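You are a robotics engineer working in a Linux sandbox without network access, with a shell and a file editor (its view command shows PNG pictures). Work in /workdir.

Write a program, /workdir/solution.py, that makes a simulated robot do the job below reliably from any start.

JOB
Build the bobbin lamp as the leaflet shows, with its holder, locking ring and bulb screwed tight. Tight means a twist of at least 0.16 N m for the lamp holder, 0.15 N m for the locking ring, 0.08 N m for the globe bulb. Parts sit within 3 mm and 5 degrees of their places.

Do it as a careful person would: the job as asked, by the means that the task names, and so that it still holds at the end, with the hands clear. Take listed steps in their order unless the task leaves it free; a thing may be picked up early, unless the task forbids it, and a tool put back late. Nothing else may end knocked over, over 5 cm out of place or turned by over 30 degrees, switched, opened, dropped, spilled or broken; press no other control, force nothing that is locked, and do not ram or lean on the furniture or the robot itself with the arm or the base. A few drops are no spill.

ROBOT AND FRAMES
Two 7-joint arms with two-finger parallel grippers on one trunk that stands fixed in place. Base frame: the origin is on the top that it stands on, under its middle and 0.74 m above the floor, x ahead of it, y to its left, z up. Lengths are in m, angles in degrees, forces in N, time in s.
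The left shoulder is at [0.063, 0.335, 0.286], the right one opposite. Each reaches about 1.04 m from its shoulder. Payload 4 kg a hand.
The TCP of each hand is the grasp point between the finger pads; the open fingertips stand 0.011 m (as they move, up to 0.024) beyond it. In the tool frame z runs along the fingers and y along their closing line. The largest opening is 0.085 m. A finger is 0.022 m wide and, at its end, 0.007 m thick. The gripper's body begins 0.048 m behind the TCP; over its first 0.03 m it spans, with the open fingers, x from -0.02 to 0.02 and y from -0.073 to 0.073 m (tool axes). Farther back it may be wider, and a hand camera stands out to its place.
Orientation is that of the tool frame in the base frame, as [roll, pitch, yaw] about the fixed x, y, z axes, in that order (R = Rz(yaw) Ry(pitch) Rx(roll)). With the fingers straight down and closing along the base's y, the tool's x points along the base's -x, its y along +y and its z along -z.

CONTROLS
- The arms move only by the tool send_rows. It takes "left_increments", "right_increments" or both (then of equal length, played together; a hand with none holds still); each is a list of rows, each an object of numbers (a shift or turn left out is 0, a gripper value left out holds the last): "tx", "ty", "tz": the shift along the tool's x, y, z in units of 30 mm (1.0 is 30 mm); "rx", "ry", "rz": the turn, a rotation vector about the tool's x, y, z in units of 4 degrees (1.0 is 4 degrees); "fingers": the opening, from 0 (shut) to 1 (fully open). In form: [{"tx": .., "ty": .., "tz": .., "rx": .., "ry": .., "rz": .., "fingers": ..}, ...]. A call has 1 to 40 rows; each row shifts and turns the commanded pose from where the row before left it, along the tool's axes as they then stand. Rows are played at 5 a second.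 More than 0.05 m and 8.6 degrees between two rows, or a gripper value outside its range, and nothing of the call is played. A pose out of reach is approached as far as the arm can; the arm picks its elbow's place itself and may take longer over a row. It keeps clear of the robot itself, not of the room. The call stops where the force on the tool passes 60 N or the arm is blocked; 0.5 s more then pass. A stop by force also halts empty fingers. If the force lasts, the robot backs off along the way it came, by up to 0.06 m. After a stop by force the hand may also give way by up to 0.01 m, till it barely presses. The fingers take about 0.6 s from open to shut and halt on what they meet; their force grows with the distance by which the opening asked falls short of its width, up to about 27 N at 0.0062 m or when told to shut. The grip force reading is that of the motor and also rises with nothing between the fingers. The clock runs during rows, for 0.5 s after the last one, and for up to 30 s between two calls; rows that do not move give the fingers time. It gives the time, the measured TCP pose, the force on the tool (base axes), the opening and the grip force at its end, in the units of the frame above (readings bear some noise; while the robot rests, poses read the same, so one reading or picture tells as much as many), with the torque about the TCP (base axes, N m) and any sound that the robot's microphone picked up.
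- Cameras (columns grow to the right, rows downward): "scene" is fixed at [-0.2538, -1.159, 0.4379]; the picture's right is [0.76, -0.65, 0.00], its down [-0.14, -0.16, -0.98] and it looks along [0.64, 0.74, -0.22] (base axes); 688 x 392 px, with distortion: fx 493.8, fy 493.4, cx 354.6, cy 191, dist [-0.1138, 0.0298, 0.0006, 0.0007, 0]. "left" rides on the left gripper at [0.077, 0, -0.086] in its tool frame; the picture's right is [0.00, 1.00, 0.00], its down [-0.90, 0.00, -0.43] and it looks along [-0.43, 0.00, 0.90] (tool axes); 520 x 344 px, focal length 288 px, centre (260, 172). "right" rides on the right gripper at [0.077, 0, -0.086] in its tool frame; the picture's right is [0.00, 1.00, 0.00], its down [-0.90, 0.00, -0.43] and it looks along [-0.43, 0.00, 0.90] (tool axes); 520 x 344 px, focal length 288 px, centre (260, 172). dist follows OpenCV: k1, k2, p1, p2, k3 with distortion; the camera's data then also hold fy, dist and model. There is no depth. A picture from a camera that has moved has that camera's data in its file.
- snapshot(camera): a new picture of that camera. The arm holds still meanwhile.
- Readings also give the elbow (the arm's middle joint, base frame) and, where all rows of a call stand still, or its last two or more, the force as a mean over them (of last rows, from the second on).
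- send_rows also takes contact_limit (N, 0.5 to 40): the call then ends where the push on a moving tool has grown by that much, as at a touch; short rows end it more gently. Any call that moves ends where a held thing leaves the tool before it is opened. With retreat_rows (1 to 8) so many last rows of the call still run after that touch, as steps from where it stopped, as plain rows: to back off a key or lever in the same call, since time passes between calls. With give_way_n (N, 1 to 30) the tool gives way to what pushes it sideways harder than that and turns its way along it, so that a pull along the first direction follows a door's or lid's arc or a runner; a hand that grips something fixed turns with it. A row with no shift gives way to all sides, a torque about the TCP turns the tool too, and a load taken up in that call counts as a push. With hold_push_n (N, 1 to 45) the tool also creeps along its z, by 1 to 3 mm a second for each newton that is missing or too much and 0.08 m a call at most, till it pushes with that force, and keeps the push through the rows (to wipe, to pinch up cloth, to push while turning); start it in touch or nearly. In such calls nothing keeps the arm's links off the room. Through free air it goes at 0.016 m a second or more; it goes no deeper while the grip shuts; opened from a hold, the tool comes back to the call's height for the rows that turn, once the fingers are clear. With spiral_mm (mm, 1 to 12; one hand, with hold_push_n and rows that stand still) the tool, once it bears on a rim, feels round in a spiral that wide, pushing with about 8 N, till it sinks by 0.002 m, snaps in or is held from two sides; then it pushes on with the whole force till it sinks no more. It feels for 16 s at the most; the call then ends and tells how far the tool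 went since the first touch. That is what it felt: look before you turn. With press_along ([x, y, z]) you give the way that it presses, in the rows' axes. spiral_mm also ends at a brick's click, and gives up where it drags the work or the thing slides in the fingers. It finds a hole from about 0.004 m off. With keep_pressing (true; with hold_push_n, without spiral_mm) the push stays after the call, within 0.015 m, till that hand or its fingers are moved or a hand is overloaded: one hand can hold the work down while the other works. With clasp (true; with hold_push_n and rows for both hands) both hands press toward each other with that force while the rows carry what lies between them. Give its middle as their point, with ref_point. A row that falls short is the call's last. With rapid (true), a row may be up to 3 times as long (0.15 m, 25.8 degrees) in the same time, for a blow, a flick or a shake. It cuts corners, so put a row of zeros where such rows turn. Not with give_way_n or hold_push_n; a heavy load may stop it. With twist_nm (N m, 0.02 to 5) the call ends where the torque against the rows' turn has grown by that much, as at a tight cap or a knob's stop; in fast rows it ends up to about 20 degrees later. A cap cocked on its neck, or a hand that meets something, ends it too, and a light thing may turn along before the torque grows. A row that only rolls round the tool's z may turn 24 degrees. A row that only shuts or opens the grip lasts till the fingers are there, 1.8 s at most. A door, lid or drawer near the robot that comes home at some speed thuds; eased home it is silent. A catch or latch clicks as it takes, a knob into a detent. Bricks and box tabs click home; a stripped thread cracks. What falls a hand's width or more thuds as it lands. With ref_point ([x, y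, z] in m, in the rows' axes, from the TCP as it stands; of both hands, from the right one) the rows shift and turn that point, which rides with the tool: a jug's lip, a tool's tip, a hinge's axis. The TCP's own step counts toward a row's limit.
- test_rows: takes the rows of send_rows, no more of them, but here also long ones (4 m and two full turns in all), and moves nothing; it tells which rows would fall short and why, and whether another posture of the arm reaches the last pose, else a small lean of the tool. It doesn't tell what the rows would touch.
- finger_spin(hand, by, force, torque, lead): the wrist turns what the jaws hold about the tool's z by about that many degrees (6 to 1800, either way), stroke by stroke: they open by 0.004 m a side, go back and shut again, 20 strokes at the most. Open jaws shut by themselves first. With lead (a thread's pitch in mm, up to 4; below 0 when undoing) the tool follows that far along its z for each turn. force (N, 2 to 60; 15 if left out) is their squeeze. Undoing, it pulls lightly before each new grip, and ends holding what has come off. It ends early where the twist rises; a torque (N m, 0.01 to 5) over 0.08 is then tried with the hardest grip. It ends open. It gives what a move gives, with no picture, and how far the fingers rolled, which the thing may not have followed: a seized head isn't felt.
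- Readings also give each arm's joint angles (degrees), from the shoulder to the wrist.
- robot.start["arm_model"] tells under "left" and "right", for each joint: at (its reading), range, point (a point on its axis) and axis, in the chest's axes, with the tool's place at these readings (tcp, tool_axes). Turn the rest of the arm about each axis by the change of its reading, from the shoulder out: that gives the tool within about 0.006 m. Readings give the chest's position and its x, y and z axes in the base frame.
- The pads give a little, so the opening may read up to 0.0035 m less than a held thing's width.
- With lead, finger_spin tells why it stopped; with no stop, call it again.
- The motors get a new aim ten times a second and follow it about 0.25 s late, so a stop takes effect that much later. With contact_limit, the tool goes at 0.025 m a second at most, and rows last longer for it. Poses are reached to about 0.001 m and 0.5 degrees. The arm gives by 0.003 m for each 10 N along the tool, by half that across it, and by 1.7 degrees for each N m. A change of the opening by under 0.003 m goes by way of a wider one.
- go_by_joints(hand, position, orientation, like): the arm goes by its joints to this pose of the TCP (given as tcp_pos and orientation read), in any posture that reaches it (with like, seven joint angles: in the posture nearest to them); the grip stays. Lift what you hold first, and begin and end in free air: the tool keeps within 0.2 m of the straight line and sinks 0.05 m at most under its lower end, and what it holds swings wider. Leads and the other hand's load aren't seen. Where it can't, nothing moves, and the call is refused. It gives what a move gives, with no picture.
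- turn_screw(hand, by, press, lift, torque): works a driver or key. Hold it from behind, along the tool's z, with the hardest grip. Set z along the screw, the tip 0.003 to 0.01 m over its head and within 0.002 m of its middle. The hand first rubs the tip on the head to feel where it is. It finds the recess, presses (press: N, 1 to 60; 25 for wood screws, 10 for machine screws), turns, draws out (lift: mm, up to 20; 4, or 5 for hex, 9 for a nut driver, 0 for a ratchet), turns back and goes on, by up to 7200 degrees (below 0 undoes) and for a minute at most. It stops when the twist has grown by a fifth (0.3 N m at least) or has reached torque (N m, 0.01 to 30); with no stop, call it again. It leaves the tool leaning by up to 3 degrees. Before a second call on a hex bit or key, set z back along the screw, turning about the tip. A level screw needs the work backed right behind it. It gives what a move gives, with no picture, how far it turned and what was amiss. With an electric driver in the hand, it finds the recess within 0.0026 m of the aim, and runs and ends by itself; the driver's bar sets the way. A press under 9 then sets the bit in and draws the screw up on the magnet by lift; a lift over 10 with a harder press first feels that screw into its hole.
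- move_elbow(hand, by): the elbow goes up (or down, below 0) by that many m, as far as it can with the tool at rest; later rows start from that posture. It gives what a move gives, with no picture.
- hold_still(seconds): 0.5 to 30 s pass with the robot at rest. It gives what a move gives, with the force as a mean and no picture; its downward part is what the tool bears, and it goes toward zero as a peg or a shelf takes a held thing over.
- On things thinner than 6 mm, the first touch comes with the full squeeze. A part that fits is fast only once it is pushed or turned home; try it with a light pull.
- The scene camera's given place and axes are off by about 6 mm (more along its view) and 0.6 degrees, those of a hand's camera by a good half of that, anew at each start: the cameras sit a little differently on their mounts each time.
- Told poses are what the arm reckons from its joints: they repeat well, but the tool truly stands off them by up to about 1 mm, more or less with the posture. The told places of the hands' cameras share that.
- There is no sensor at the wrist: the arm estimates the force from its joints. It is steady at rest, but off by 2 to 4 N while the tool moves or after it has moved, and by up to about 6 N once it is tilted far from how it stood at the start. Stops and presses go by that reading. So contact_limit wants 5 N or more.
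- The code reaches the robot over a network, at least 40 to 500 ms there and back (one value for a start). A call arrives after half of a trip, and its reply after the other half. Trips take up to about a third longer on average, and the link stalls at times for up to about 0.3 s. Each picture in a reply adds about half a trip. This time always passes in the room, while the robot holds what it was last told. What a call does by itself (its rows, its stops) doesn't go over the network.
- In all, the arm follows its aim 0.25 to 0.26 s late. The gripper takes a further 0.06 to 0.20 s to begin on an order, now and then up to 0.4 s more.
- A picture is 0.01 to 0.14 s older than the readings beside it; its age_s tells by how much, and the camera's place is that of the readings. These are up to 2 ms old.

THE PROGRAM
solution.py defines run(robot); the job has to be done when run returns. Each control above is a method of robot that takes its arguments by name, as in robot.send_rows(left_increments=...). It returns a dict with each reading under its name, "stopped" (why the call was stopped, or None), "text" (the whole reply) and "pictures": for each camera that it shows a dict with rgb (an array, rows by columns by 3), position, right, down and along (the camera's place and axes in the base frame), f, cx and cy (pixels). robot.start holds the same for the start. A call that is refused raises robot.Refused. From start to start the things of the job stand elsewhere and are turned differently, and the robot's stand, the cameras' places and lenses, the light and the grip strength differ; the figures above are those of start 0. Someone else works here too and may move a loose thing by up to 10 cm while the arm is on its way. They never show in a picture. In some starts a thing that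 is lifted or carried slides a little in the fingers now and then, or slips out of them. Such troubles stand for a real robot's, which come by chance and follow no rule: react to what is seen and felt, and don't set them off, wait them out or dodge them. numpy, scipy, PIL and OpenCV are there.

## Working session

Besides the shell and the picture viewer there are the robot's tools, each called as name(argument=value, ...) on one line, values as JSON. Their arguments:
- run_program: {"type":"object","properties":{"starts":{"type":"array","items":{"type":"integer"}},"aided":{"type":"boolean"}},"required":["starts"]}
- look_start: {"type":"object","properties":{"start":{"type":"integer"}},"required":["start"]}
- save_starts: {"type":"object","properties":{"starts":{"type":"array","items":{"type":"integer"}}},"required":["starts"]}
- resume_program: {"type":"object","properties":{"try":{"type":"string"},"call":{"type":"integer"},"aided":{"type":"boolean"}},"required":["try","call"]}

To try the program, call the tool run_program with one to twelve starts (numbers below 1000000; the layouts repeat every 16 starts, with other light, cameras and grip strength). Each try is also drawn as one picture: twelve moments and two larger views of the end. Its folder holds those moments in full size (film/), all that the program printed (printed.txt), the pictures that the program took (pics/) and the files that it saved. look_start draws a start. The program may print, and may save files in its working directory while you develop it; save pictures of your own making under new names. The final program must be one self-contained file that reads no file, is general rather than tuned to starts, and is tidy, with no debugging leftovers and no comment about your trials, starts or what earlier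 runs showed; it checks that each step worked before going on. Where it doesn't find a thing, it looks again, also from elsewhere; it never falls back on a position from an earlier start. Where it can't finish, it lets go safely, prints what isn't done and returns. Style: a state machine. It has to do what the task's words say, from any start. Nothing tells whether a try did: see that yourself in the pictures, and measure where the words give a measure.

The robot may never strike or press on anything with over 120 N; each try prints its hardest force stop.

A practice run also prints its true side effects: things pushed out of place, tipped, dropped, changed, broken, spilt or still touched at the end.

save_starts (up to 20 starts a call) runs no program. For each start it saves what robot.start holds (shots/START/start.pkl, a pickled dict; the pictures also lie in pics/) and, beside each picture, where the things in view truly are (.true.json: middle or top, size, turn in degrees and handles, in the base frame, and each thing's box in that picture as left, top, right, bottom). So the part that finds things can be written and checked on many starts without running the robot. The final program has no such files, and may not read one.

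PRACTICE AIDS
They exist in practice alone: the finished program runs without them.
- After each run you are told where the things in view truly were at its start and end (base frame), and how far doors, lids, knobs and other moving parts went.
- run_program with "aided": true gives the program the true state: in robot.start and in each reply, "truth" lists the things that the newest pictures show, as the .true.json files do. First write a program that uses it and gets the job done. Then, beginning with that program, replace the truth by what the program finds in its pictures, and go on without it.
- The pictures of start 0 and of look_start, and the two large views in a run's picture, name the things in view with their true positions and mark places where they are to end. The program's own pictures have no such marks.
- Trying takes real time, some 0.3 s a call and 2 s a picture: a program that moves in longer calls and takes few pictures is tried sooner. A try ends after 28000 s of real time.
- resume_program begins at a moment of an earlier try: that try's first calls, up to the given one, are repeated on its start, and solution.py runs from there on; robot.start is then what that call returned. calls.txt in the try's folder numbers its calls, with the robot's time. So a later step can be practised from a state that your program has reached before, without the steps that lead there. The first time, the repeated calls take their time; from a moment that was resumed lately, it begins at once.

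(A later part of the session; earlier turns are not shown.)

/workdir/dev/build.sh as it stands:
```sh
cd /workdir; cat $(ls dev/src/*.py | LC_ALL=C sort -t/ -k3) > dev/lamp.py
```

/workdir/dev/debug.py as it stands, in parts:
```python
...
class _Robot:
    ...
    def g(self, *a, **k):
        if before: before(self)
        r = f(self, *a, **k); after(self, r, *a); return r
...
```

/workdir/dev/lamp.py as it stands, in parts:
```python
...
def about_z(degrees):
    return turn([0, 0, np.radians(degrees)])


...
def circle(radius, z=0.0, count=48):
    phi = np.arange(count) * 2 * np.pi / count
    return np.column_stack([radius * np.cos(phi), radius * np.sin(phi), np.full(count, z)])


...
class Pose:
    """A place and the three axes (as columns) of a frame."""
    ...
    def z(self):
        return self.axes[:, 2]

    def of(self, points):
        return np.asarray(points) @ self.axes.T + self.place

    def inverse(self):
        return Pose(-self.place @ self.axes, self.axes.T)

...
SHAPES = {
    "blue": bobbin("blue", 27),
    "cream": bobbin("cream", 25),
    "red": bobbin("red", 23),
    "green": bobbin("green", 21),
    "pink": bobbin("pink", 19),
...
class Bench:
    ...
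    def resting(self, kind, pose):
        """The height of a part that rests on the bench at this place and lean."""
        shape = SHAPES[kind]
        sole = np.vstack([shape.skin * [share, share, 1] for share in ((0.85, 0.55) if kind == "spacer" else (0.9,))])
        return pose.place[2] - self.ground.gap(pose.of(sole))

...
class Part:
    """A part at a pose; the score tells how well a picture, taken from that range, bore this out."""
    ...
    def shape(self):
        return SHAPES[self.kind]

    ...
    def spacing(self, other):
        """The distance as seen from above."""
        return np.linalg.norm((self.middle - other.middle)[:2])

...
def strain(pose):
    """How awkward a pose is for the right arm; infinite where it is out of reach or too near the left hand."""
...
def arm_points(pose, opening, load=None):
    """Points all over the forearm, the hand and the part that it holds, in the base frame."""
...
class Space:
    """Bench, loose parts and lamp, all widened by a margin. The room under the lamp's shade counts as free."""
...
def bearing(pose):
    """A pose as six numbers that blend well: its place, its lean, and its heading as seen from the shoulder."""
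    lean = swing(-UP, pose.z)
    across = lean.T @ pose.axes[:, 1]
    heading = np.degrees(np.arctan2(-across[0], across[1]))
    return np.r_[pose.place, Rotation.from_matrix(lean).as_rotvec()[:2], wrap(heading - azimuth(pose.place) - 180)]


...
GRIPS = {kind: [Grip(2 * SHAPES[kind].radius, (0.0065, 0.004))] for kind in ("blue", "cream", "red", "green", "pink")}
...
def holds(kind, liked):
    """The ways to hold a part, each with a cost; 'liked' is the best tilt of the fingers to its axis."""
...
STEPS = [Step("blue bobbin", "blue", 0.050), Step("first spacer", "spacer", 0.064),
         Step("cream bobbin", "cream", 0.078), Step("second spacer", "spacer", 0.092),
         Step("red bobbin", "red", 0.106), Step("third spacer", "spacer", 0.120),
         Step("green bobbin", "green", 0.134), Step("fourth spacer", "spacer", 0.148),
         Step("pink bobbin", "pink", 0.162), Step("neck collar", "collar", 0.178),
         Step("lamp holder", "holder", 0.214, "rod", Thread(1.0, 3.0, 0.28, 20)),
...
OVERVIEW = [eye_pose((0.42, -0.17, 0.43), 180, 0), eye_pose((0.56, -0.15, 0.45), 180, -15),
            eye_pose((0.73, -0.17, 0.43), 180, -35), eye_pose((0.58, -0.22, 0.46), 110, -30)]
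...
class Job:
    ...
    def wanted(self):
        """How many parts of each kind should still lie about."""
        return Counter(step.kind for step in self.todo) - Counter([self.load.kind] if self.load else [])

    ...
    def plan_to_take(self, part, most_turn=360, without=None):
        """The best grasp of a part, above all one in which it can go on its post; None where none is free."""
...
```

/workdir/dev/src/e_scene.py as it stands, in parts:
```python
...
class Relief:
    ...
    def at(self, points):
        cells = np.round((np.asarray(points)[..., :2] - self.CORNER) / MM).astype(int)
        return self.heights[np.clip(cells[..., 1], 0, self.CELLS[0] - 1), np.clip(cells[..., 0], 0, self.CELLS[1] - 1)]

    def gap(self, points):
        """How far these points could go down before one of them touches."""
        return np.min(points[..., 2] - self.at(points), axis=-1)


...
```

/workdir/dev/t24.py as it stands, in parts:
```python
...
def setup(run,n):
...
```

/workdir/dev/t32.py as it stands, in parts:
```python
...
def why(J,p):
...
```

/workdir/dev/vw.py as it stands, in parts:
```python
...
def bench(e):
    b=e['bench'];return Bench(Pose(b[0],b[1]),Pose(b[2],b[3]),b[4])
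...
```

View /workdir/pics/a.png

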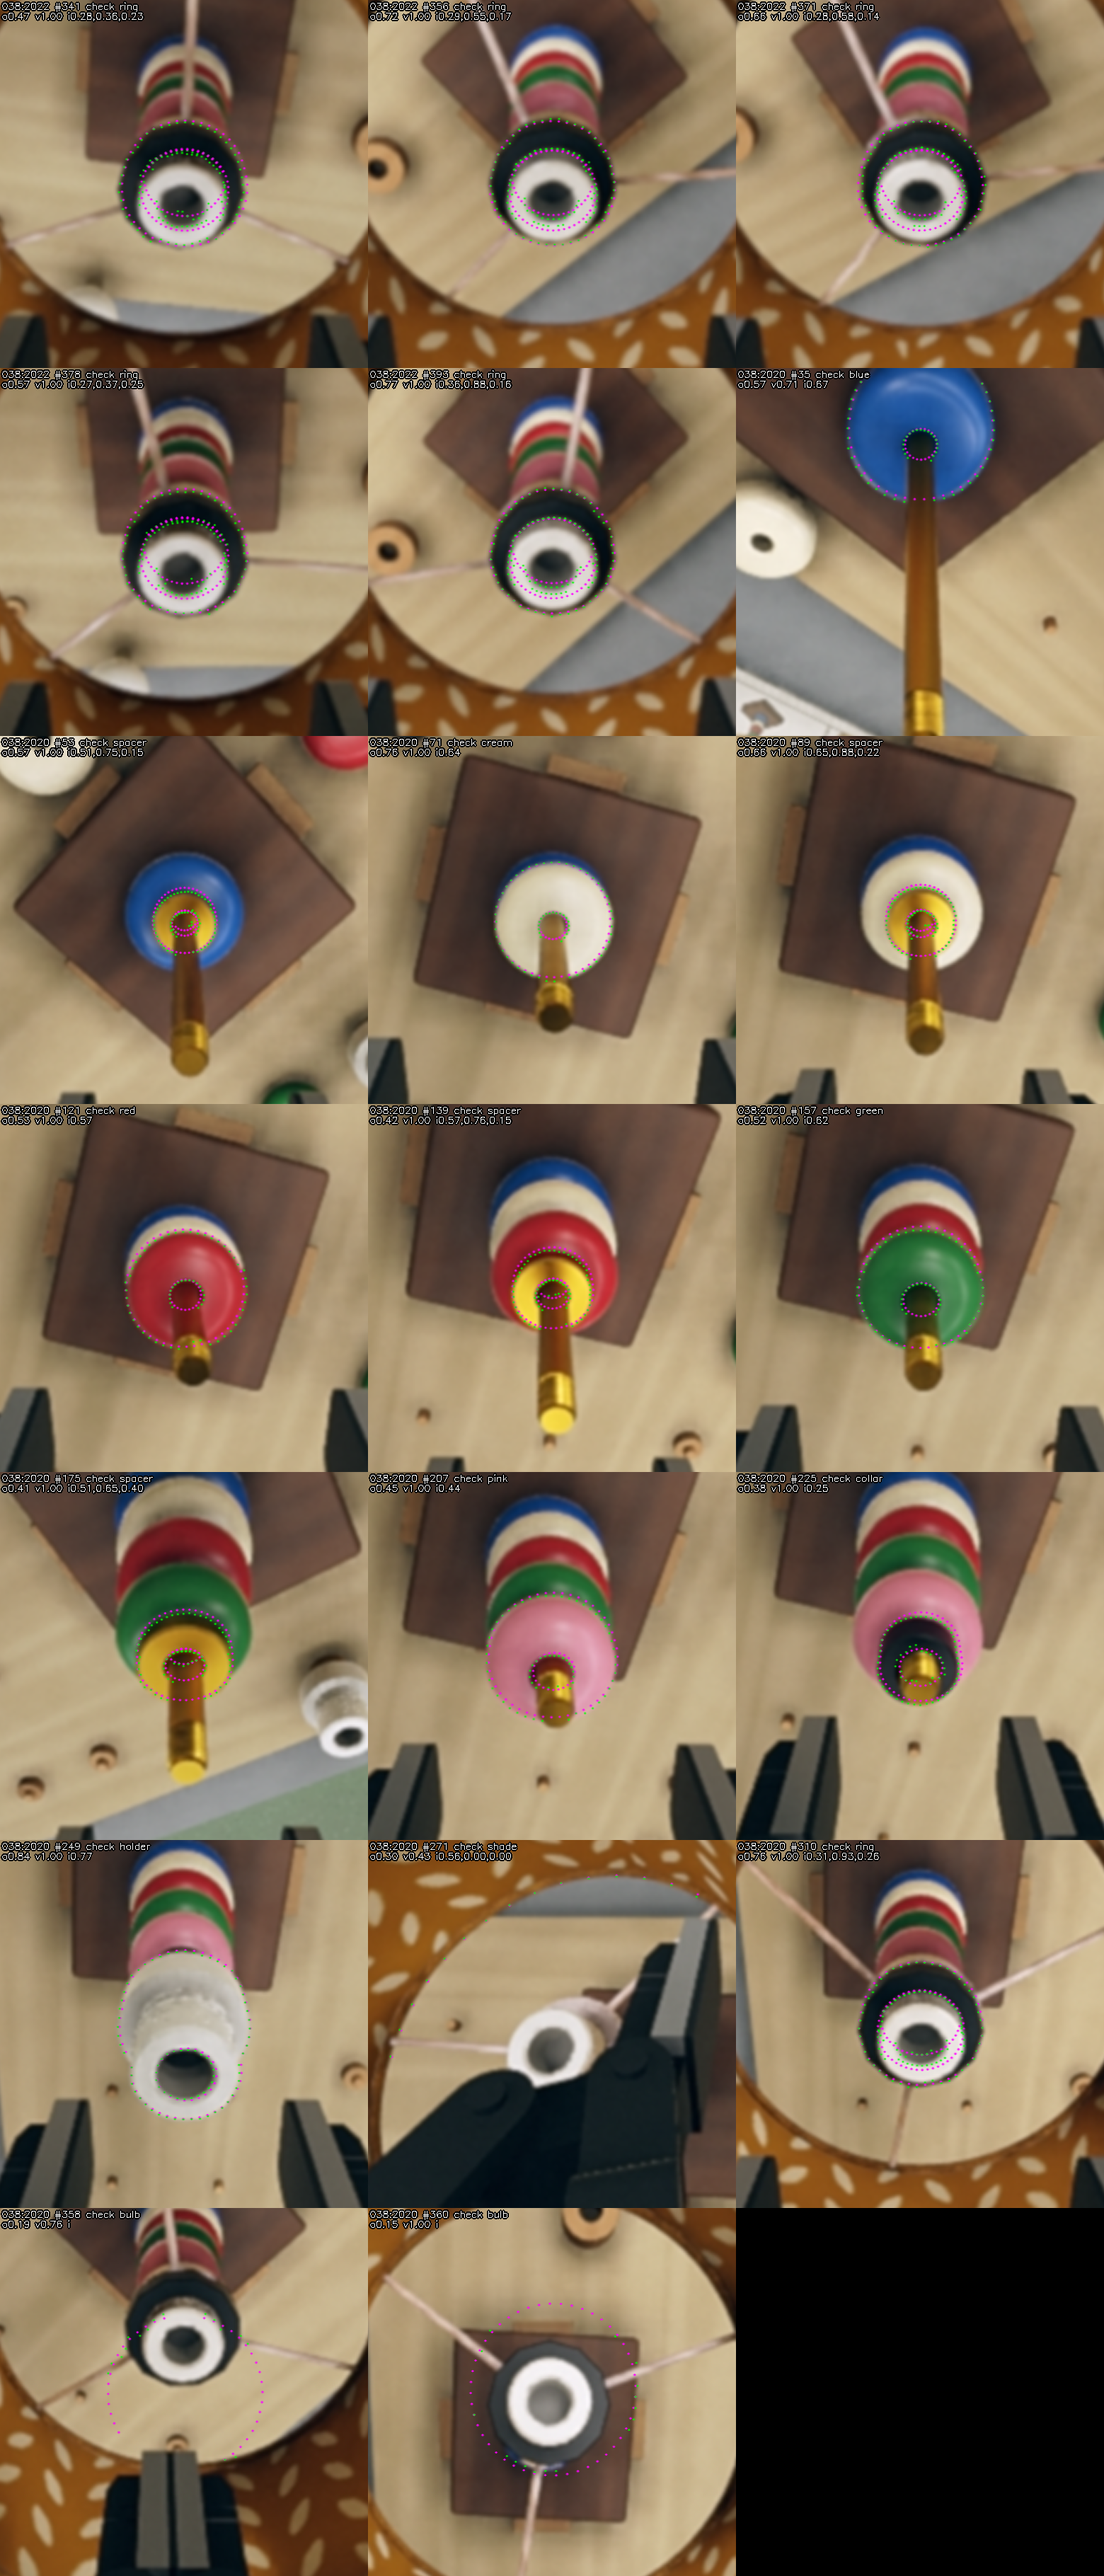

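```bash
cd /workdir && sed -n '/CHOOSE bulb/,$p' runs/038_start2020/log.txt | cut -c1-330 | sed 's/q ([^)]*)//' | head -75
```

```text
  715 CHOOSE bulb #310 
  715 APPROACH bulb #310 
  715    plan a-0 roll3 held(0.0,0.0,13.3) way(0.0,0.0,1.0)
  720    #312 seen True (620,-354,53) s0.75 err(-1.4,-1.0,-0.2) tilt 0/0
  720 CLOSE_IN bulb #312 
  722    #314 seen True (620,-354,53) s0.75 err(-1.1,-0.7,0.3) tilt 0/0
  724 GRASP bulb #315 
  726    shut w42.5 off (-0.4,0.0,0.5)
  729 CARRY bulb #319 
  731    #320 send_rows (602.6,-314.6,284.7) F (-1.0,2.5,-1.1) w50.7  heard: thud 
  731   INJECT drop in carry (602.6,-314.6,284.7)
  732 RECOVER bulb #321 
  732    open at (24.9,-163.1,271.7) F (-1.0,2.3,-0.3)
  734   !! FAILED it slipped out of the fingers
  735 SEARCH bulb #323 
  737 CHOOSE bulb #325 
  737 APPROACH bulb #325 
  737    plan a-30 roll-73 held(0.0,0.0,13.3) way(0.0,0.0,1.0)
  744    #327 seen True (669,-367,24) s0.60 err(0.9,-2.9,-0.1) tilt 73/87
  744 CLOSE_IN bulb #327 
  744    plan a-30 roll-81 held(0.0,0.0,13.3) way(0.0,0.0,1.0)
  746    #329 seen True (669,-367,23) s0.60 err(-1.6,-2.6,-1.4) tilt 72/87
  746    plan a-30 roll-71 held(0.0,0.0,13.3) way(0.0,0.0,1.0)
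  749 GRASP bulb #330 
  751    shut w42.9 off (0.1,0.1,-0.0)
  753 CARRY bulb #334 
  760    #336 load True s0.93 (2.0,0.5,14.4) a-30 err(3.3,-1.5,1.4) tilt 0/15 w42.9
  760    post (579.2,-151.6) err(-0.8,-0.6)
  760 INSERT bulb #336 q3=-8
  763    #338 bring (-0.3,0.6,0.2) to 298.5 F (-1.2,-0.7,-0.6)
  765    #339 send_rows (570.8,-153.5,308.1) F (-3.3,-0.3,1.0) w42.9  stopped in row 8: TOUCH 
  765    #339 bring (0.6,0.1,6.1) to 290.5 F (-3.3,-0.3,1.0)
  772    #340 send_rows (566.2,-158.4,296.1) F (-2.5,0.5,0.4) w42.9  the right tool went since the first touch: [-0.0047, -0.0049, -0.0118] stopped in row 3: it sank and bears again, or is held from two sides 
  774    open at (-4.4,-4.6,284.2) F (-3.3,-0.5,5.4)
  775 SCREW bulb #343 q3=-8
  796    #346 finger_spin (579.0,-152.0,310.1) F (-0.8,0.6,-0.2) w0.0  fingers rolled: 31.0 strokes: 1 stopped: the grip shut on nothing 
  800    #348 finger_spin (579.7,-148.6,310.0) F (-2.0,0.7,-0.2) w0.0  fingers rolled: 0.0 strokes: 0 stopped: the jaws are shut, and hold nothing 
  804    #350 finger_spin (578.1,-149.5,310.2) F (-1.6,0.4,0.7) w0.0  fingers rolled: 0.0 strokes: 0 stopped: the grip shut on nothing 
  808    #352 finger_spin (579.2,-148.2,310.1) F (-0.8,1.4,0.9) w0.0  fingers rolled: 0.0 strokes: 0 stopped: the jaws are shut, and hold nothing 
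  812    #354 finger_spin (578.5,-148.1,309.9) F (-1.2,1.8,-0.2) w0.0  fingers rolled: 0.0 strokes: 0 stopped: the jaws are shut, and hold nothing 
  816    #356 finger_spin (578.4,-148.2,309.7) F (-0.2,-0.1,0.7) w0.0  fingers rolled: 0.0 strokes: 0 stopped: the jaws are shut, and hold nothing 
  816   !! FAILED it does not get tight
  816 CHECK bulb #356 q3=-14
  817    #357 send_rows (578.4,-147.8,349.9) F (-2.4,1.2,-1.2) w0.0  heard: thud 
  817    #358 sits False (2.0,-0.1,-0.1) o0.24 v0.76 f0.05
  821    #360 sits False (1.4,-0.2,0.0) o0.22 v1.00 f0.07
  822    #362 sits False (1.4,-0.4,-0.0) o0.22 v1.00 f0.07
  824    #364 sits False (0.8,-1.3,-0.0) o0.22 v1.00 f0.07
  824   !! FAILED it does not sit in its place
  824 SEARCH bulb #364 
  855 CHOOSE bulb #378 q3=-20
  855 APPROACH bulb #378 q3=-20
  855    plan a50 roll90 held(0.0,0.0,16.3) way(0.0,0.0,1.0)
  862    #380 seen True (473,20,23) s0.69 err(0.5,-0.3,1.6) tilt 73/73
  862 CLOSE_IN bulb #380 q3=-41
  862    plan a60 roll94 held(3.0,0.0,13.3) way(0.0,0.0,1.0)
  864    #382 seen True (473,20,23) s0.69 err(0.4,-0.3,1.8) tilt 73/73
  868 GRASP bulb #383 q3=-38
  869    shut w44.1 off (0.5,0.2,0.0)
  872 CARRY bulb #387 q3=-41
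  873    #388 move_elbow (477.9,16.8,147.1) F (-1.6,2.5,0.1) w44.1  right hand out of reach, approached as far as the arm can: row 1 
  883    #391 load True s0.72 (1.8,0.6,14.6) a60 err(-1.3,0.3,0.9) tilt 0/1 w44.1
  883    post (579.2,-151.6) err(-0.8,-0.6)
  883 INSERT bulb #391 
  886    #393 bring (-0.4,0.6,-0.1) to 298.5 F (-1.5,-2.7,-0.8)
  889    #394 bring (0.2,-1.3,0.7) to 290.5 F (-1.5,-0.7,2.0)
  890    open at (0.3,-1.4,283.4) F (-1.4,-2.7,2.5)
  892 SCREW bulb #396 
  965    #399 finger_spin (579.9,-152.0,293.1) F (-0.6,0.4,0.6) w64.4  fingers rolled: 711.0 strokes: 6 stopped: the twist at the wrist rose to the torque asked for 
  978    #401 finger_spin (578.9,-151.6,291.3) F (-2.7,0.9,-0.7) w62.8  fingers rolled: 2.0 strokes: 2 stopped: the twist at the wrist rose to the torque asked for 
  978 CHECK bulb #401 
  979    #403 sits True (-0.4,0.4,0.3) o0.88 v1.00 f1.00
  979 CHOOSE  #403 
  979 LEAVE  #403 
  983 real 2188 s, cpu 68 s
```

```bash
cd /workdir && grep -n -A45 "NO PLAN" runs/038_start2017/log.txt | cut -c1-200 | sed 's/q ([^)]*)//' | head -40; cat dev/src/d_bench.py
```

```text
41:  104    NO PLAN
42-  104 UNBLOCK spacer #50 
43-  104   !! FAILED there is no free grasp
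44-  110    #52 seen True (499,-194,16) s0.74 err(-0.1,-0.1,-0.2) tilt 0/180
45:  110    NO PLAN
46:  110    NO PLAN
47:  110    NO PLAN
48-  110 SEARCH spacer #52 
49-  118 CHOOSE spacer #54 
50-  118 APPROACH spacer #54 
51:  118    NO PLAN
52-  118 UNBLOCK spacer #54 
53-  118   !! FAILED there is no free grasp
54-  124    #56 seen True (499,-194,16) s0.69 err(0.3,0.0,-0.0) tilt 0/180
55:  124    NO PLAN
56:  124    NO PLAN
57:  124    NO PLAN
58-  124 SEARCH spacer #56 
59-  133 CHOOSE spacer #58 
60-  133 APPROACH spacer #58 
61:  133    NO PLAN
62-  133 UNBLOCK spacer #58 
63-  133   !! FAILED there is no free grasp
64-  141    #60 seen True (499,-194,16) s0.78 err(-0.1,0.2,-0.1) tilt 0/180
65:  141    NO PLAN
66:  141    NO PLAN
67:  141    NO PLAN
68-  141 SEARCH spacer #60 q3=11
69-  150 CHOOSE spacer #62 
70-  150 APPROACH spacer #62 
71:  150    NO PLAN
72-  150 UNBLOCK spacer #62 
73-  150   !! FAILED there is no free grasp
74-  159    #64 seen True (499,-194,16) s0.75 err(0.0,-0.0,-0.1) tilt 0/180
75:  159    NO PLAN
76:  159    NO PLAN
77:  159    NO PLAN
78-  159 SEARCH spacer #64 q3=-15
79-  167 CHOOSE spacer #66 
80-  167 APPROACH spacer #66 


# ---------------------------------------------------------------- board, plinth and camera mount

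BOARD_TOP = np.array([[-1, -1, 2], [1, -1, 2], [1, 1, 2], [-1, 1, 2]]) * BOARD_SIZE / 2
PLINTH_CORNER = np.vstack([circle(0.004, BOARD_SIZE[2] + 0.002, 16), circle(0.004, PLINTH_TOP - 0.002, 16),
                           circle(0.002, PLINTH_TOP, 16)])
PLINTH = np.vstack([PLINTH_CORNER + [x, y, 0] for x, y in product((-0.056, 0.056), repeat=2)])
ROD = np.vstack([circle(ROD_RADIUS, PLINTH_TOP), circle(ROD_RADIUS, ROD_TOP - MM), circle(ROD_RADIUS - MM, ROD_TOP)])
CELL = 0.003


def level_pose(x, y, yaw):
    return Pose(np.array([x, y, 0.0]), turn([0, 0, yaw]))


def blobs(mask, least):
    """The pixels of each connected patch of a mask, largest first."""
    mask = cv2.morphologyEx(mask.astype(np.uint8), cv2.MORPH_OPEN, np.ones((2, 2), np.uint8))
    count, labels, stats, _ = cv2.connectedComponentsWithStats(mask, connectivity=4)
    order = 1 + np.argsort(-stats[1:count, cv2.CC_STAT_AREA])
    return [np.argwhere(labels == k)[:, ::-1] for k in order if stats[k, cv2.CC_STAT_AREA] >= least]


def main_colours(views):
    """The colours of the largest surfaces in these views."""
    pixels = np.vstack([view.raw[::4, ::4].reshape(-1, 3) for view in views]) + 1
    pixels = pixels[pixels[:, 1] > 0.6 * np.median(pixels[:, 1])]
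    for _ in range(6):
        tints = np.log(pixels[:, ::2] / pixels[:, 1:2])
        cells, counts = np.unique(np.round(tints / 0.03), axis=0, return_counts=True)
        alike = np.linalg.norm(tints - 0.03 * cells[counts.argmax()], axis=1) < 0.08
        yield np.median(pixels[alike], axis=0)
        pixels = pixels[~alike]
        if len(pixels) < 100:
            return


def from_above(views, images, height):
    """A map of what an image of each view shows at this height, NaN where none does, and the places of its cells."""
    x, y = np.meshgrid(np.arange(0, 1.3, CELL), np.arange(-0.7, 0.5, CELL))
    grid = np.dstack([x, y, np.full(x.shape, height)])
    total = seen = 0
    for view, image in zip(views, images):
        pixels = view.project(grid)
        total += view.sample(image * view.free, pixels)
        seen += view.sample(view.free, pixels)
    return np.where(seen > 0.5, total / np.maximum(seen, 0.5), np.nan), grid


def rectangle(views, tone, height, size):
    """The level pose of the rectangle of this tone and size that the views show together, or None."""
    likeness, grid = from_above(views, [view.tone(tone) for view in views], height)
    mask = cv2.morphologyEx(np.uint8(likeness > 0.44), cv2.MORPH_OPEN, np.ones((5, 5), np.uint8))
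    for patch in blobs(mask, 0.4 * size[0] * size[1] / CELL ** 2):
        middle, (length, width), yaw = cv2.minAreaRect(np.float32(grid[patch[:, 1], patch[:, 0], :2]))
        if width > length:
            length, width, yaw = width, length, yaw + 90
        if abs(length - size[0]) < 0.03 and abs(width - size[1]) < 0.03:
            return level_pose(*middle, np.radians((yaw + 90) % 180 - 90))
    return None


def find_board(views):
    """Tries which colour is the board's. Returns the board's pose and the gains that make its colour true, or Nones."""
    for colour in main_colours(views):
        for view in views:
            view.balance(BOARD_COLOUR / colour)
        board = rectangle(views, "beech", BOARD_SIZE[2], BOARD_SIZE)
        if board:
            return board, BOARD_COLOUR / colour
    return None, None


def board_edges(view, board, reach):
    corners = board.of(BOARD_TOP)
    sides = [np.linspace(a, b, int(np.linalg.norm(b - a) / 0.012))[1:-1]
             for a, b in zip(corners, np.roll(corners, -1, axis=0))]
    ways = np.vstack([np.gradient(view.project(side), axis=0) for side in sides])
    normals = ways[:, ::-1] * [-1, 1] / np.linalg.norm(ways, axis=1, keepdims=True)
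    return find_edges(view, np.vstack(sides), normals, "beech", reach)


def plinth_edges(view, plinth, reach):
    points, normals, _ = outline(view, plinth.of(PLINTH), 90)
    return find_edges(view, points, normals, "walnut", reach)


def rod_edges(view, plinth, reach):
    points, normals, _ = outline(view, plinth.of(ROD), 90)
    return find_edges(view, points, normals, "brass", reach)


def calibrate(views, board, plinth):
    """Fits the camera's mount together with board and plinth. Returns them and the share of edges that fit."""
    mount = np.zeros(6)
    stiffness = 0.5 / np.array([0.003, 0.003, 0.006, 0.007, 0.007, 0.007])
    for reach in (12, 8, 5, 3, 2, 2):
        found = []
        for view in views:
            view.remount(mount, reach + 2)
            found += [(view, 0, board_edges(view, board, reach)), (view, 1, plinth_edges(view, plinth, reach))]
            if reach < 8:
                found.append((view, 1, rod_edges(view, plinth, reach)))

        def moved(step):
            return [body.nudged(np.array([x, y, 0, 0, 0, yaw]))
                    for body, (x, y, yaw) in ((board, step[6:9]), (plinth, step[9:]))]

        def misses(step):
            shifts = [new * old.inverse() for new, old in zip(moved(step), (board, plinth))]
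            tried = mount + step[:6]
            return np.concatenate([edges.misses(view.project(shifts[k].of(edges.points), view.mounted(tried)))
                                   for view, k, edges in found])

        weights = np.concatenate([edges.weights for _, _, edges in found])
        step = robust_step(misses, weights, 12, reach * 0.6, lambda s: np.r_[(mount + s[:6]) * stiffness, s[6:]])
        share = np.average(abs(misses(step)) < 1, weights=weights)
        mount, (board, plinth) = mount + step[:6], moved(step)
    return mount, board, plinth, share
```

```bash
cd /workdir/dev && cat t32.py; cat src/e_scene.py | sed -n '40,106p'; W=0 SC=2 N=1 python vw.py 038:2017/52
```

```text
from t24 import *
def why(J,p):
    room=J.room([p]);C=Counter();best=[];nol=[]
    turned=[p.pose*Pose(np.zeros(3),about_z(h)) for h in range(0,360,10)]
    for hold,cost in holds(p.kind,0):
        for hand in (q*hold.part.pose.inverse() for q in turned):
            if hand.z[2]>=-.4: continue
            if strain(hand)==np.inf: C['strain']+=1;continue
            g=room.tight.gap(arm_points(hand,hold.grip.width));h=hold.part.pose;a=round(-np.degrees(np.arctan2(h.z[0],-h.z[2])));best.append((round(float(g)*1e3,1),a))
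            if g<.0008: C['gap']+=1;continue
            l=lane_to(hand,hold,room);C['lane' if not l else 'ok']+=1
            if not l: nol.append((a,round(bearing(hand)[5])))
    return dict(C),sorted(set(best))[-5:],sorted(set(nol))[:14]
if __name__=='__main__':
    J=setup('031:252',268);J.lamp=J.lamp[:13];J.todo=STEPS[12:];J.stock.parts=[]
    for xy in ((.929,-.081),(.916,-.073),(.57,-.01),(.674,-.138),(.879,-.354)):
        P=Pose(np.r_[xy,0]);P.place[2]=J.bench.resting('ring',P);print(xy,P.place[2].round(4),*why(J,Part('ring',P)))
        """How far these points could go down before one of them touches."""
        return np.min(points[..., 2] - self.at(points), axis=-1)


def find_leaflet(views):
    """The corners of the leaning leaflet, from the line where its bright paper meets the table, or None."""
    paper, grid = from_above(views, [view.rgb.min(axis=2) for view in views], 0.0)
    rows, columns = np.indices(paper.shape, np.float32)
    best, corners = 0.1, None
    for yaw in np.arange(-40, 40, 0.5):
        sheared = rows + np.float32(np.tan(np.radians(yaw))) * (columns - columns.mean())
        level = cv2.remap(paper, columns, sheared, cv2.INTER_LINEAR, borderValue=np.nan)
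        rise = np.nan_to_num(np.roll(level, -1, axis=0) - np.roll(level, 1, axis=0))
        rise = cv2.blur(rise, (int(LEAFLET_WIDTH * np.cos(np.radians(yaw)) / CELL), 1))
        row, column = np.unravel_index(rise.argmax(), rise.shape)
        if rise[row, column] > best:
            foot = grid[0, column] + [0, CELL * sheared[row, column], 0]
            best, corners = rise[row, column], Pose(foot, about_z(yaw)).of(LEAFLET)
    return corners


class Bench:
    """Board, plinth and leaflet as they were found."""

    def __init__(self, board, plinth, leaflet):
        self.board, self.plinth, self.leaflet = board, plinth, leaflet
        self.ground = self.relief(0.0, pegs=False)
        self.widened = {}

    def obstacles(self, margin):
        """All that stands fixed, widened by the margin."""
        if margin not in self.widened:
            relief = self.widened[margin] = self.relief(margin)
            for foot, radius, top in ROBOT_FEET:
                relief.add(circle(radius, top) + foot, margin)
            if self.leaflet is not None:
                feet, tops = self.leaflet[0::2], self.leaflet[1::2]
                for share in np.linspace(0, 1, 60):
                    behind = np.vstack([feet + share * (tops - feet), 2 * tops - feet])
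                    relief.add(behind, margin + 0.004, share * LEAFLET_TOP + 0.008)
        return self.widened[margin]

    def relief(self, margin, pegs=True):
        relief = Relief()
        relief.add(self.board.of(BOARD_TOP), margin)
        for x, y, radius, top in np.array(FITTINGS) * MM:
            if pegs or radius > 0.005:
                relief.add(self.board.of(circle(radius, top, 16) + [x, y, 0]), margin)
        for body in CLEATS + [PLINTH]:
            relief.add(self.plinth.of(body), margin)
        return relief

    def resting(self, kind, pose):
        """The height of a part that rests on the bench at this place and lean."""
        shape = SHAPES[kind]
        sole = np.vstack([shape.skin * [share, share, 1] for share in ((0.85, 0.55) if kind == "spacer" else (0.9,))])
        return pose.place[2] - self.ground.gap(pose.of(sole))

    def clear_of_print(self, view):
        """The part of a view in which neither the fingers nor the leaflet's pictures could pass for a part."""
        mask = view.free.copy()
        if self.leaflet is not None:
            sheet = np.vstack([np.linspace(*self.leaflet[k:k + 2], 30) for k in (0, 2)])
            ahead = sheet[view.camera.inverse().of(sheet)[:, 2] > 0.03]
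            if len(ahead):
                view.paint(mask, ahead, 0, 2)
        return mask
```

View /workdir/pics/a.png

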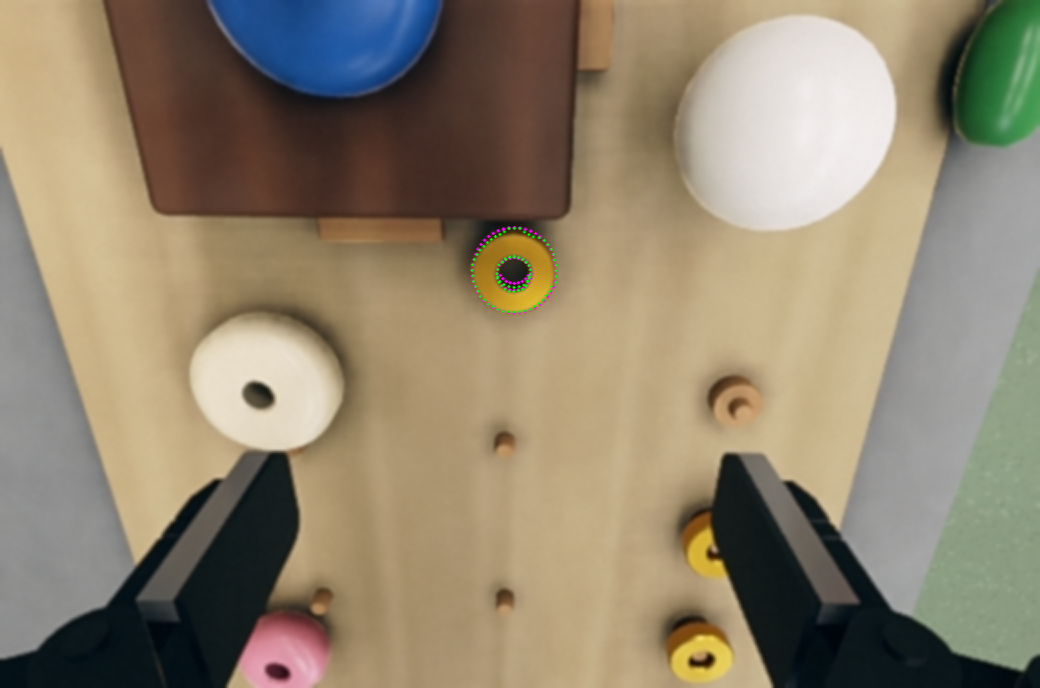

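```bash
cd /workdir/dev && sh build.sh && sed -n 1,40p src/e_scene.py && cat > t37.py <<'E'
from t32 import *
J=setup('038:2017',52)
p=min((q for q in J.stock.parts if q.kind=='spacer'),key=lambda q:np.linalg.norm(q.pose.place[:2]-[.499,-.194]))
print(p.pose.place,[(q.kind,q.pose.place.round(3)) for q in J.stock.parts if q.spacing(p)<.12])
print(why(J,p))
room=J.room([p])
for heading in range(0,360,10):
  for hold,cost in holds('spacer',0):
    h=hold.part.pose;a=round(-np.degrees(np.arctan2(h.z[0],-h.z[2])))
    hand=p.pose*Pose(np.zeros(3),about_z(heading))*h.inverse()
    if strain(hand)==np.inf: continue
    pts=arm_points(hand,.028)
    if room.tight.gap(pts)>.0008:
        pts=arm_points(hand,.04);g=pts[:,2]-room.tight.floor.at(pts);k=g.argmin()
        print(heading,a,(h.place*1e3).round(1),'open gap',round(g[k]*1e3,1),(hand.inverse().of(pts[k])*1e3).round(),pts[k].round(3))
E
python t37.py | head -40; cat t24.py | head -20
```

```text
# ---------------------------------------------------------------- the bench as a height map

# What is fixed on the board, in its own frame: x, y, radius and the height of the top, in mm.
FITTINGS = ([(x, y, 4, 21) for x in (-310, -230, -150) for y in (70, -10)]
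            + [(x, -95, radius, top) for x in (-310, -250, -190, -130) for radius, top in ((9, 20), (3.5, 27))]
            + [(130, -100, 4, 21), (205, -100, 12.5, 19), (135, 0, 18, 30)])
CLEATS = [box_corners((-0.07, -0.02, 0), (0.07, 0.02, 0.02)), box_corners((-0.02, -0.07, 0), (0.02, 0.07, 0.02))]
ROBOT_FEET = [((0.06, -0.33, 0), 0.055, 0.2), ((0, 0, 0), 0.06, 0.45)]
LEAFLET_WIDTH, LEAFLET_TOP = 0.42, 0.265
LEAFLET = [(side * LEAFLET_WIDTH / 2, back, top) for side in (-1, 1) for back, top in ((0, 0), (0.135, LEAFLET_TOP))]


class Relief:
    """The height of what stands on the table, in cells of a millimetre."""
    CORNER, CELLS = np.array([-0.1, -0.7]), (1200, 1400)

    def __init__(self, heights=None):
        self.heights = np.zeros(self.CELLS, np.float32) if heights is None else heights.copy()

    def add(self, points, margin=0.0, top=None):
        """Raises the convex footprint of these points, widened by the margin, to their top."""
        cells = np.round((points[:, :2] - self.CORNER) / MM).astype(np.int32)
        grow = int(round(margin / MM))
        low = np.maximum(cells.min(axis=0) - grow, 0)
        high = np.maximum(cells.max(axis=0) + grow + 1, 0)
        window = self.heights[low[1]:high[1], low[0]:high[0]]
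        if window.size:
            patch, hull = np.zeros(window.shape, np.uint8), cv2.convexHull(cells - low)
            cv2.fillConvexPoly(patch, hull, 1)
            cv2.polylines(patch, [hull], True, 1, max(1, 2 * grow))
            np.maximum(window, patch * np.float32(points[:, 2].max() if top is None else top), out=window)

    def at(self, points):
        cells = np.round((np.asarray(points)[..., :2] - self.CORNER) / MM).astype(int)
        return self.heights[np.clip(cells[..., 1], 0, self.CELLS[0] - 1), np.clip(cells[..., 0], 0, self.CELLS[1] - 1)]

    def gap(self, points):
        """How far these points could go down before one of them touches."""
[ 0.4989 -0.1941  0.0158] [('spacer', array([ 0.499, -0.194,  0.016])), ('bulb', array([ 0.546, -0.254,  0.066])), ('cream', array([ 0.459, -0.107,  0.022]))]
({'strain': 1835, 'gap': 2147, 'lane': 14}, [(1.7, -10), (2.0, -10), (2.0, 10), (2.5, 10), (3.3, 0)], [(-10, -38), (-10, -27), (-10, -17), (0, -27), (10, -37), (10, -27), (10, 142), (10, 153)])
160 -10 [ 0.   0.  23.9] open gap -21.5 [ 11. -27.  23.] [ 0.518 -0.172  0.019]
160 10 [ 6.   0.  23.9] open gap -4.2 [ 11. -27.  23.] [ 0.513 -0.17   0.016]
170 -10 [ 0.   0.  23.9] open gap -2.2 [  7. -27.  23.] [ 0.51  -0.169  0.018]
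170 -10 [-3.   0.  23.9] open gap -2.5 [  2. -27.  23.] [ 0.508 -0.168  0.018]
170 0 [ 0.   0.  21.9] open gap -5.4 [  7. -27.  23.] [ 0.51  -0.169  0.015]
170 0 [ 0.   0.  23.9] open gap -3.4 [  7. -27.  23.] [ 0.51  -0.169  0.017]
170 10 [ 3.   0.  23.9] open gap -4.8 [ 11. -23.  23.] [ 0.511 -0.172  0.015]
170 10 [ 6.   0.  23.9] open gap -4.2 [ 11. -27.  23.] [ 0.509 -0.168  0.016]
180 -10 [ 0.   0.  23.9] open gap -1.5 [ 11. -23.  23.] [ 0.51  -0.171  0.019]
180 -10 [-3.   0.  23.9] open gap -1.7 [  7. -27.  23.] [ 0.508 -0.167  0.018]
180 -10 [-6.   0.  23.9] open gap -1.2 [  7. -23.  23.] [ 0.511 -0.171  0.019]
340 10 [ 0.   0.  23.9] open gap -21.5 [-11.  27.  23.] [ 0.518 -0.172  0.019]
350 10 [ 0.   0.  23.9] open gap -2.2 [-7. 27. 23.] [ 0.51  -0.169  0.018]
350 10 [ 3.   0.  23.9] open gap -2.5 [-2. 27. 23.] [ 0.508 -0.168  0.018]
from vw import *
import lamp as L, time
from collections import Counter
def setup(run,n):
    es=load(run);e=next(x for x in es if x['n']==n);v=view(e);J=job(e);J.shunned=[];J.load=None
    J.stock=Stock(J.bench)
    for x in es[:4]:
        w=view(x,es);w.remount(e['mount'],3);J.stock.update(w,J.wanted(),J.lamp[:1])
    J.stock.parts=[p for p in J.stock.parts if p.kind!=J.step.kind]
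    J.stock.update(v,J.wanted(),J.lamp);J.target=J.stock.likeliest(J.step.kind,1)[0]
    J.arm=type('A',(),{})();J.arm.aim=v.hand
    return J
if __name__=='__main__':
  for run,n in (('026:49',162),('026:55',368)):
    J=setup(run,n);p=J.target;print(p.kind,p.pose.place,p.pose.z,J.bench.leaflet)
    room=J.room([p]);C=Counter();best=[]
    turned=[p.pose*Pose(np.zeros(3),about_z(h)) for h in range(0,360,10)]
    for hold,cost in holds(p.kind,0):
        for hand in (q*hold.part.pose.inverse() for q in turned):
            if hand.z[2]>=-.4: continue
```

```bash
cd /workdir/dev && cat t31.py; cat > t37.py <<'E'
from t32 import *
J=setup('038:2017',52)
p=J.target;b=next(q for q in J.stock.parts if q.kind=='bulb')
for play in (.012,.008,.006,.005):
    L.GRIPS['spacer'][0].play=play;GRIPS['spacer'][0].play=play
    t=time.time();g=J.plan_to_take(p);g2=J.plan_to_take(p,without=b);print(play,g and bearing(g.lane[0]).round(3),g2 and bearing(g2.lane[0]).round(3),time.time()-t)
E
python t37.py
```

```text
# lying bulb / holder anywhere: can it be taken, and placed at once or after one set-down?
from t24 import *
kd=sys.argv[1];rng=np.random.default_rng(int(sys.argv[2]))
J=setup('031:252',268 if kd!='holder' else 268)
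if kd=='holder': J.lamp=J.lamp[:11];J.todo=STEPS[10:]
if kd=='ring': J.lamp=J.lamp[:13];J.todo=STEPS[12:]
C=Counter();T=0
for i in range(int(sys.argv[3])):
    xy=rng.uniform([.2,-.36],[.95,0.0]);h=rng.uniform(0,360)
    if abs(xy-[.58,-.151]).max()<.09: continue
    ax=swing(UP,about_z(h)@about_y(float(sys.argv[4]))@UP);P=Pose(np.r_[xy,0],ax);P.place[2]=J.bench.resting(kd,P)
    J.load=None;J.stock.parts=[];J.arm.aim=OVERVIEW[1];p=Part(kd,P);t=time.time();g=J.plan_to_take(p)
    a=lambda g:round(-np.degrees(np.arctan2(g.hold.part.pose.z[0],-g.hold.part.pose.z[2])))
    if not g: r='none'
    elif J.placing_on_post(g.hold,J.room()): r='direct'
    else:
        J.plan=g;J.load=g.hold.part;J.arm.aim=g.lane[-1];lane=J.lane_to_free_spot()
        if not lane: r='nospot'
        else:
            g2=J.plan_to_take(Part(kd,(lane[-1]*J.load.pose).shifted(.002*UP)));r='staged' if g2 and J.placing_on_post(g2.hold,J.room()) else 'stuck'
    C[r]+=1;T=max(T,time.time()-t)
    if r not in('direct','staged'): print(r,xy.round(3),round(h),g and a(g))
print(kd,C,'max t',round(T))
0.012 [  0.332  -0.276   0.043   0.      0.175 -11.275] [  0.332  -0.276   0.043   0.      0.175 -11.275] 0.8290250301361084
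0.008 [  0.332  -0.276   0.043   0.      0.175 -11.275] [  0.332  -0.276   0.043   0.      0.175 -11.275] 0.8082919120788574
0.006 [  0.332  -0.276   0.043   0.      0.175 -11.275] [  0.332  -0.276   0.043   0.      0.175 -11.275] 0.8000369071960449
0.005 [  0.332  -0.276   0.043   0.      0.175 -11.275] [  0.332  -0.276   0.043   0.      0.175 -11.275] 0.7930879592895508
```

```bash
cd /workdir/dev && sed -i 's/^p=J.target;/p=min((q for q in J.stock.parts if q.kind=="spacer"),key=lambda q:np.linalg.norm(q.pose.place[:2]-[.499,-.194]));/' t37.py && python t37.py; cat > t38.py <<'E'
# flat or leaning small parts anywhere on the bench, other parts at home: is there a grasp?
from t24 import *
kd=sys.argv[1];rng=np.random.default_rng(int(sys.argv[2]))
J=setup('038:2017',52)
J.stock.parts=[p for p in J.stock.parts if np.linalg.norm(p.pose.place[:2]-[.499,-.194])>.01]
idx=next(i for i,s in enumerate(STEPS) if s.kind==kd)
if kd=='spacer': idx=5
J.todo=STEPS[idx:];J.lamp=J.lamp[:1]+[Part(s.kind,Pose(np.r_[J.lamp[0].pose.place[:2],s.seat])) for s in STEPS[:idx]]
J.stock.parts=[p for p in J.stock.parts if p.kind!=kd and p.kind in J.wanted()]
base=list(J.stock.parts);C=Counter();R=SHAPES[kd].radius
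while sum(C.values())<int(sys.argv[3]):
    xy=rng.uniform([.4,-.33],[.76,0.0]);P=Pose(np.r_[xy,0]);P.place[2]=J.bench.resting(kd,P);p=Part(kd,P)
    sp=Space(J.bench,base,J.lamp,0.0)
    if sp.floor.at(P.of(np.vstack([circle(R*s) for s in (0,.3,.6,.8,1)]))).max()>0.0125: continue
    J.stock.parts=base+[p];J.arm.aim=OVERVIEW[1];r='none'
    for play in (.012,.006):
        GRIPS[kd][0].play=play
        if J.plan_to_take(p): r=str(play);break
    if r=='none':
        GRIPS[kd][0].play=.012
        if any(J.plan_to_take(p,without=o) for o in base if p.spacing(o)<o.shape.radius+.1): r='unblock'
    C[r]+=1
    if r=='none': print(r,xy.round(3))
print(kd,C)
E
nproc; for k in spacer collar red ring; do timeout 500 python t38.py $k 1 90 > /tmp/t38_$k.txt 2>&1 & done; wait; tail -n 12 /tmp/t38_*.txt
```

```text
0.012 None None 2.062039613723755
0.008 None None 1.9518826007843018
0.006 None None 1.9283967018127441
0.005 [  0.495  -0.193   0.039  -0.03   -0.172 -27.449] [  0.495  -0.193   0.039  -0.03   -0.172 -27.449] 1.6537086963653564
2
==> /tmp/t38_collar.txt <==
collar Counter({'0.012': 90})

==> /tmp/t38_red.txt <==
red Counter({'0.012': 90})

==> /tmp/t38_ring.txt <==
none [ 0.494 -0.191]
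none [ 0.669 -0.184]
none [ 0.667 -0.115]
ring Counter({'0.012': 85, 'none': 3, 'unblock': 1, '0.006': 1})

==> /tmp/t38_spacer.txt <==
spacer Counter({'0.012': 88, 'unblock': 2})
```

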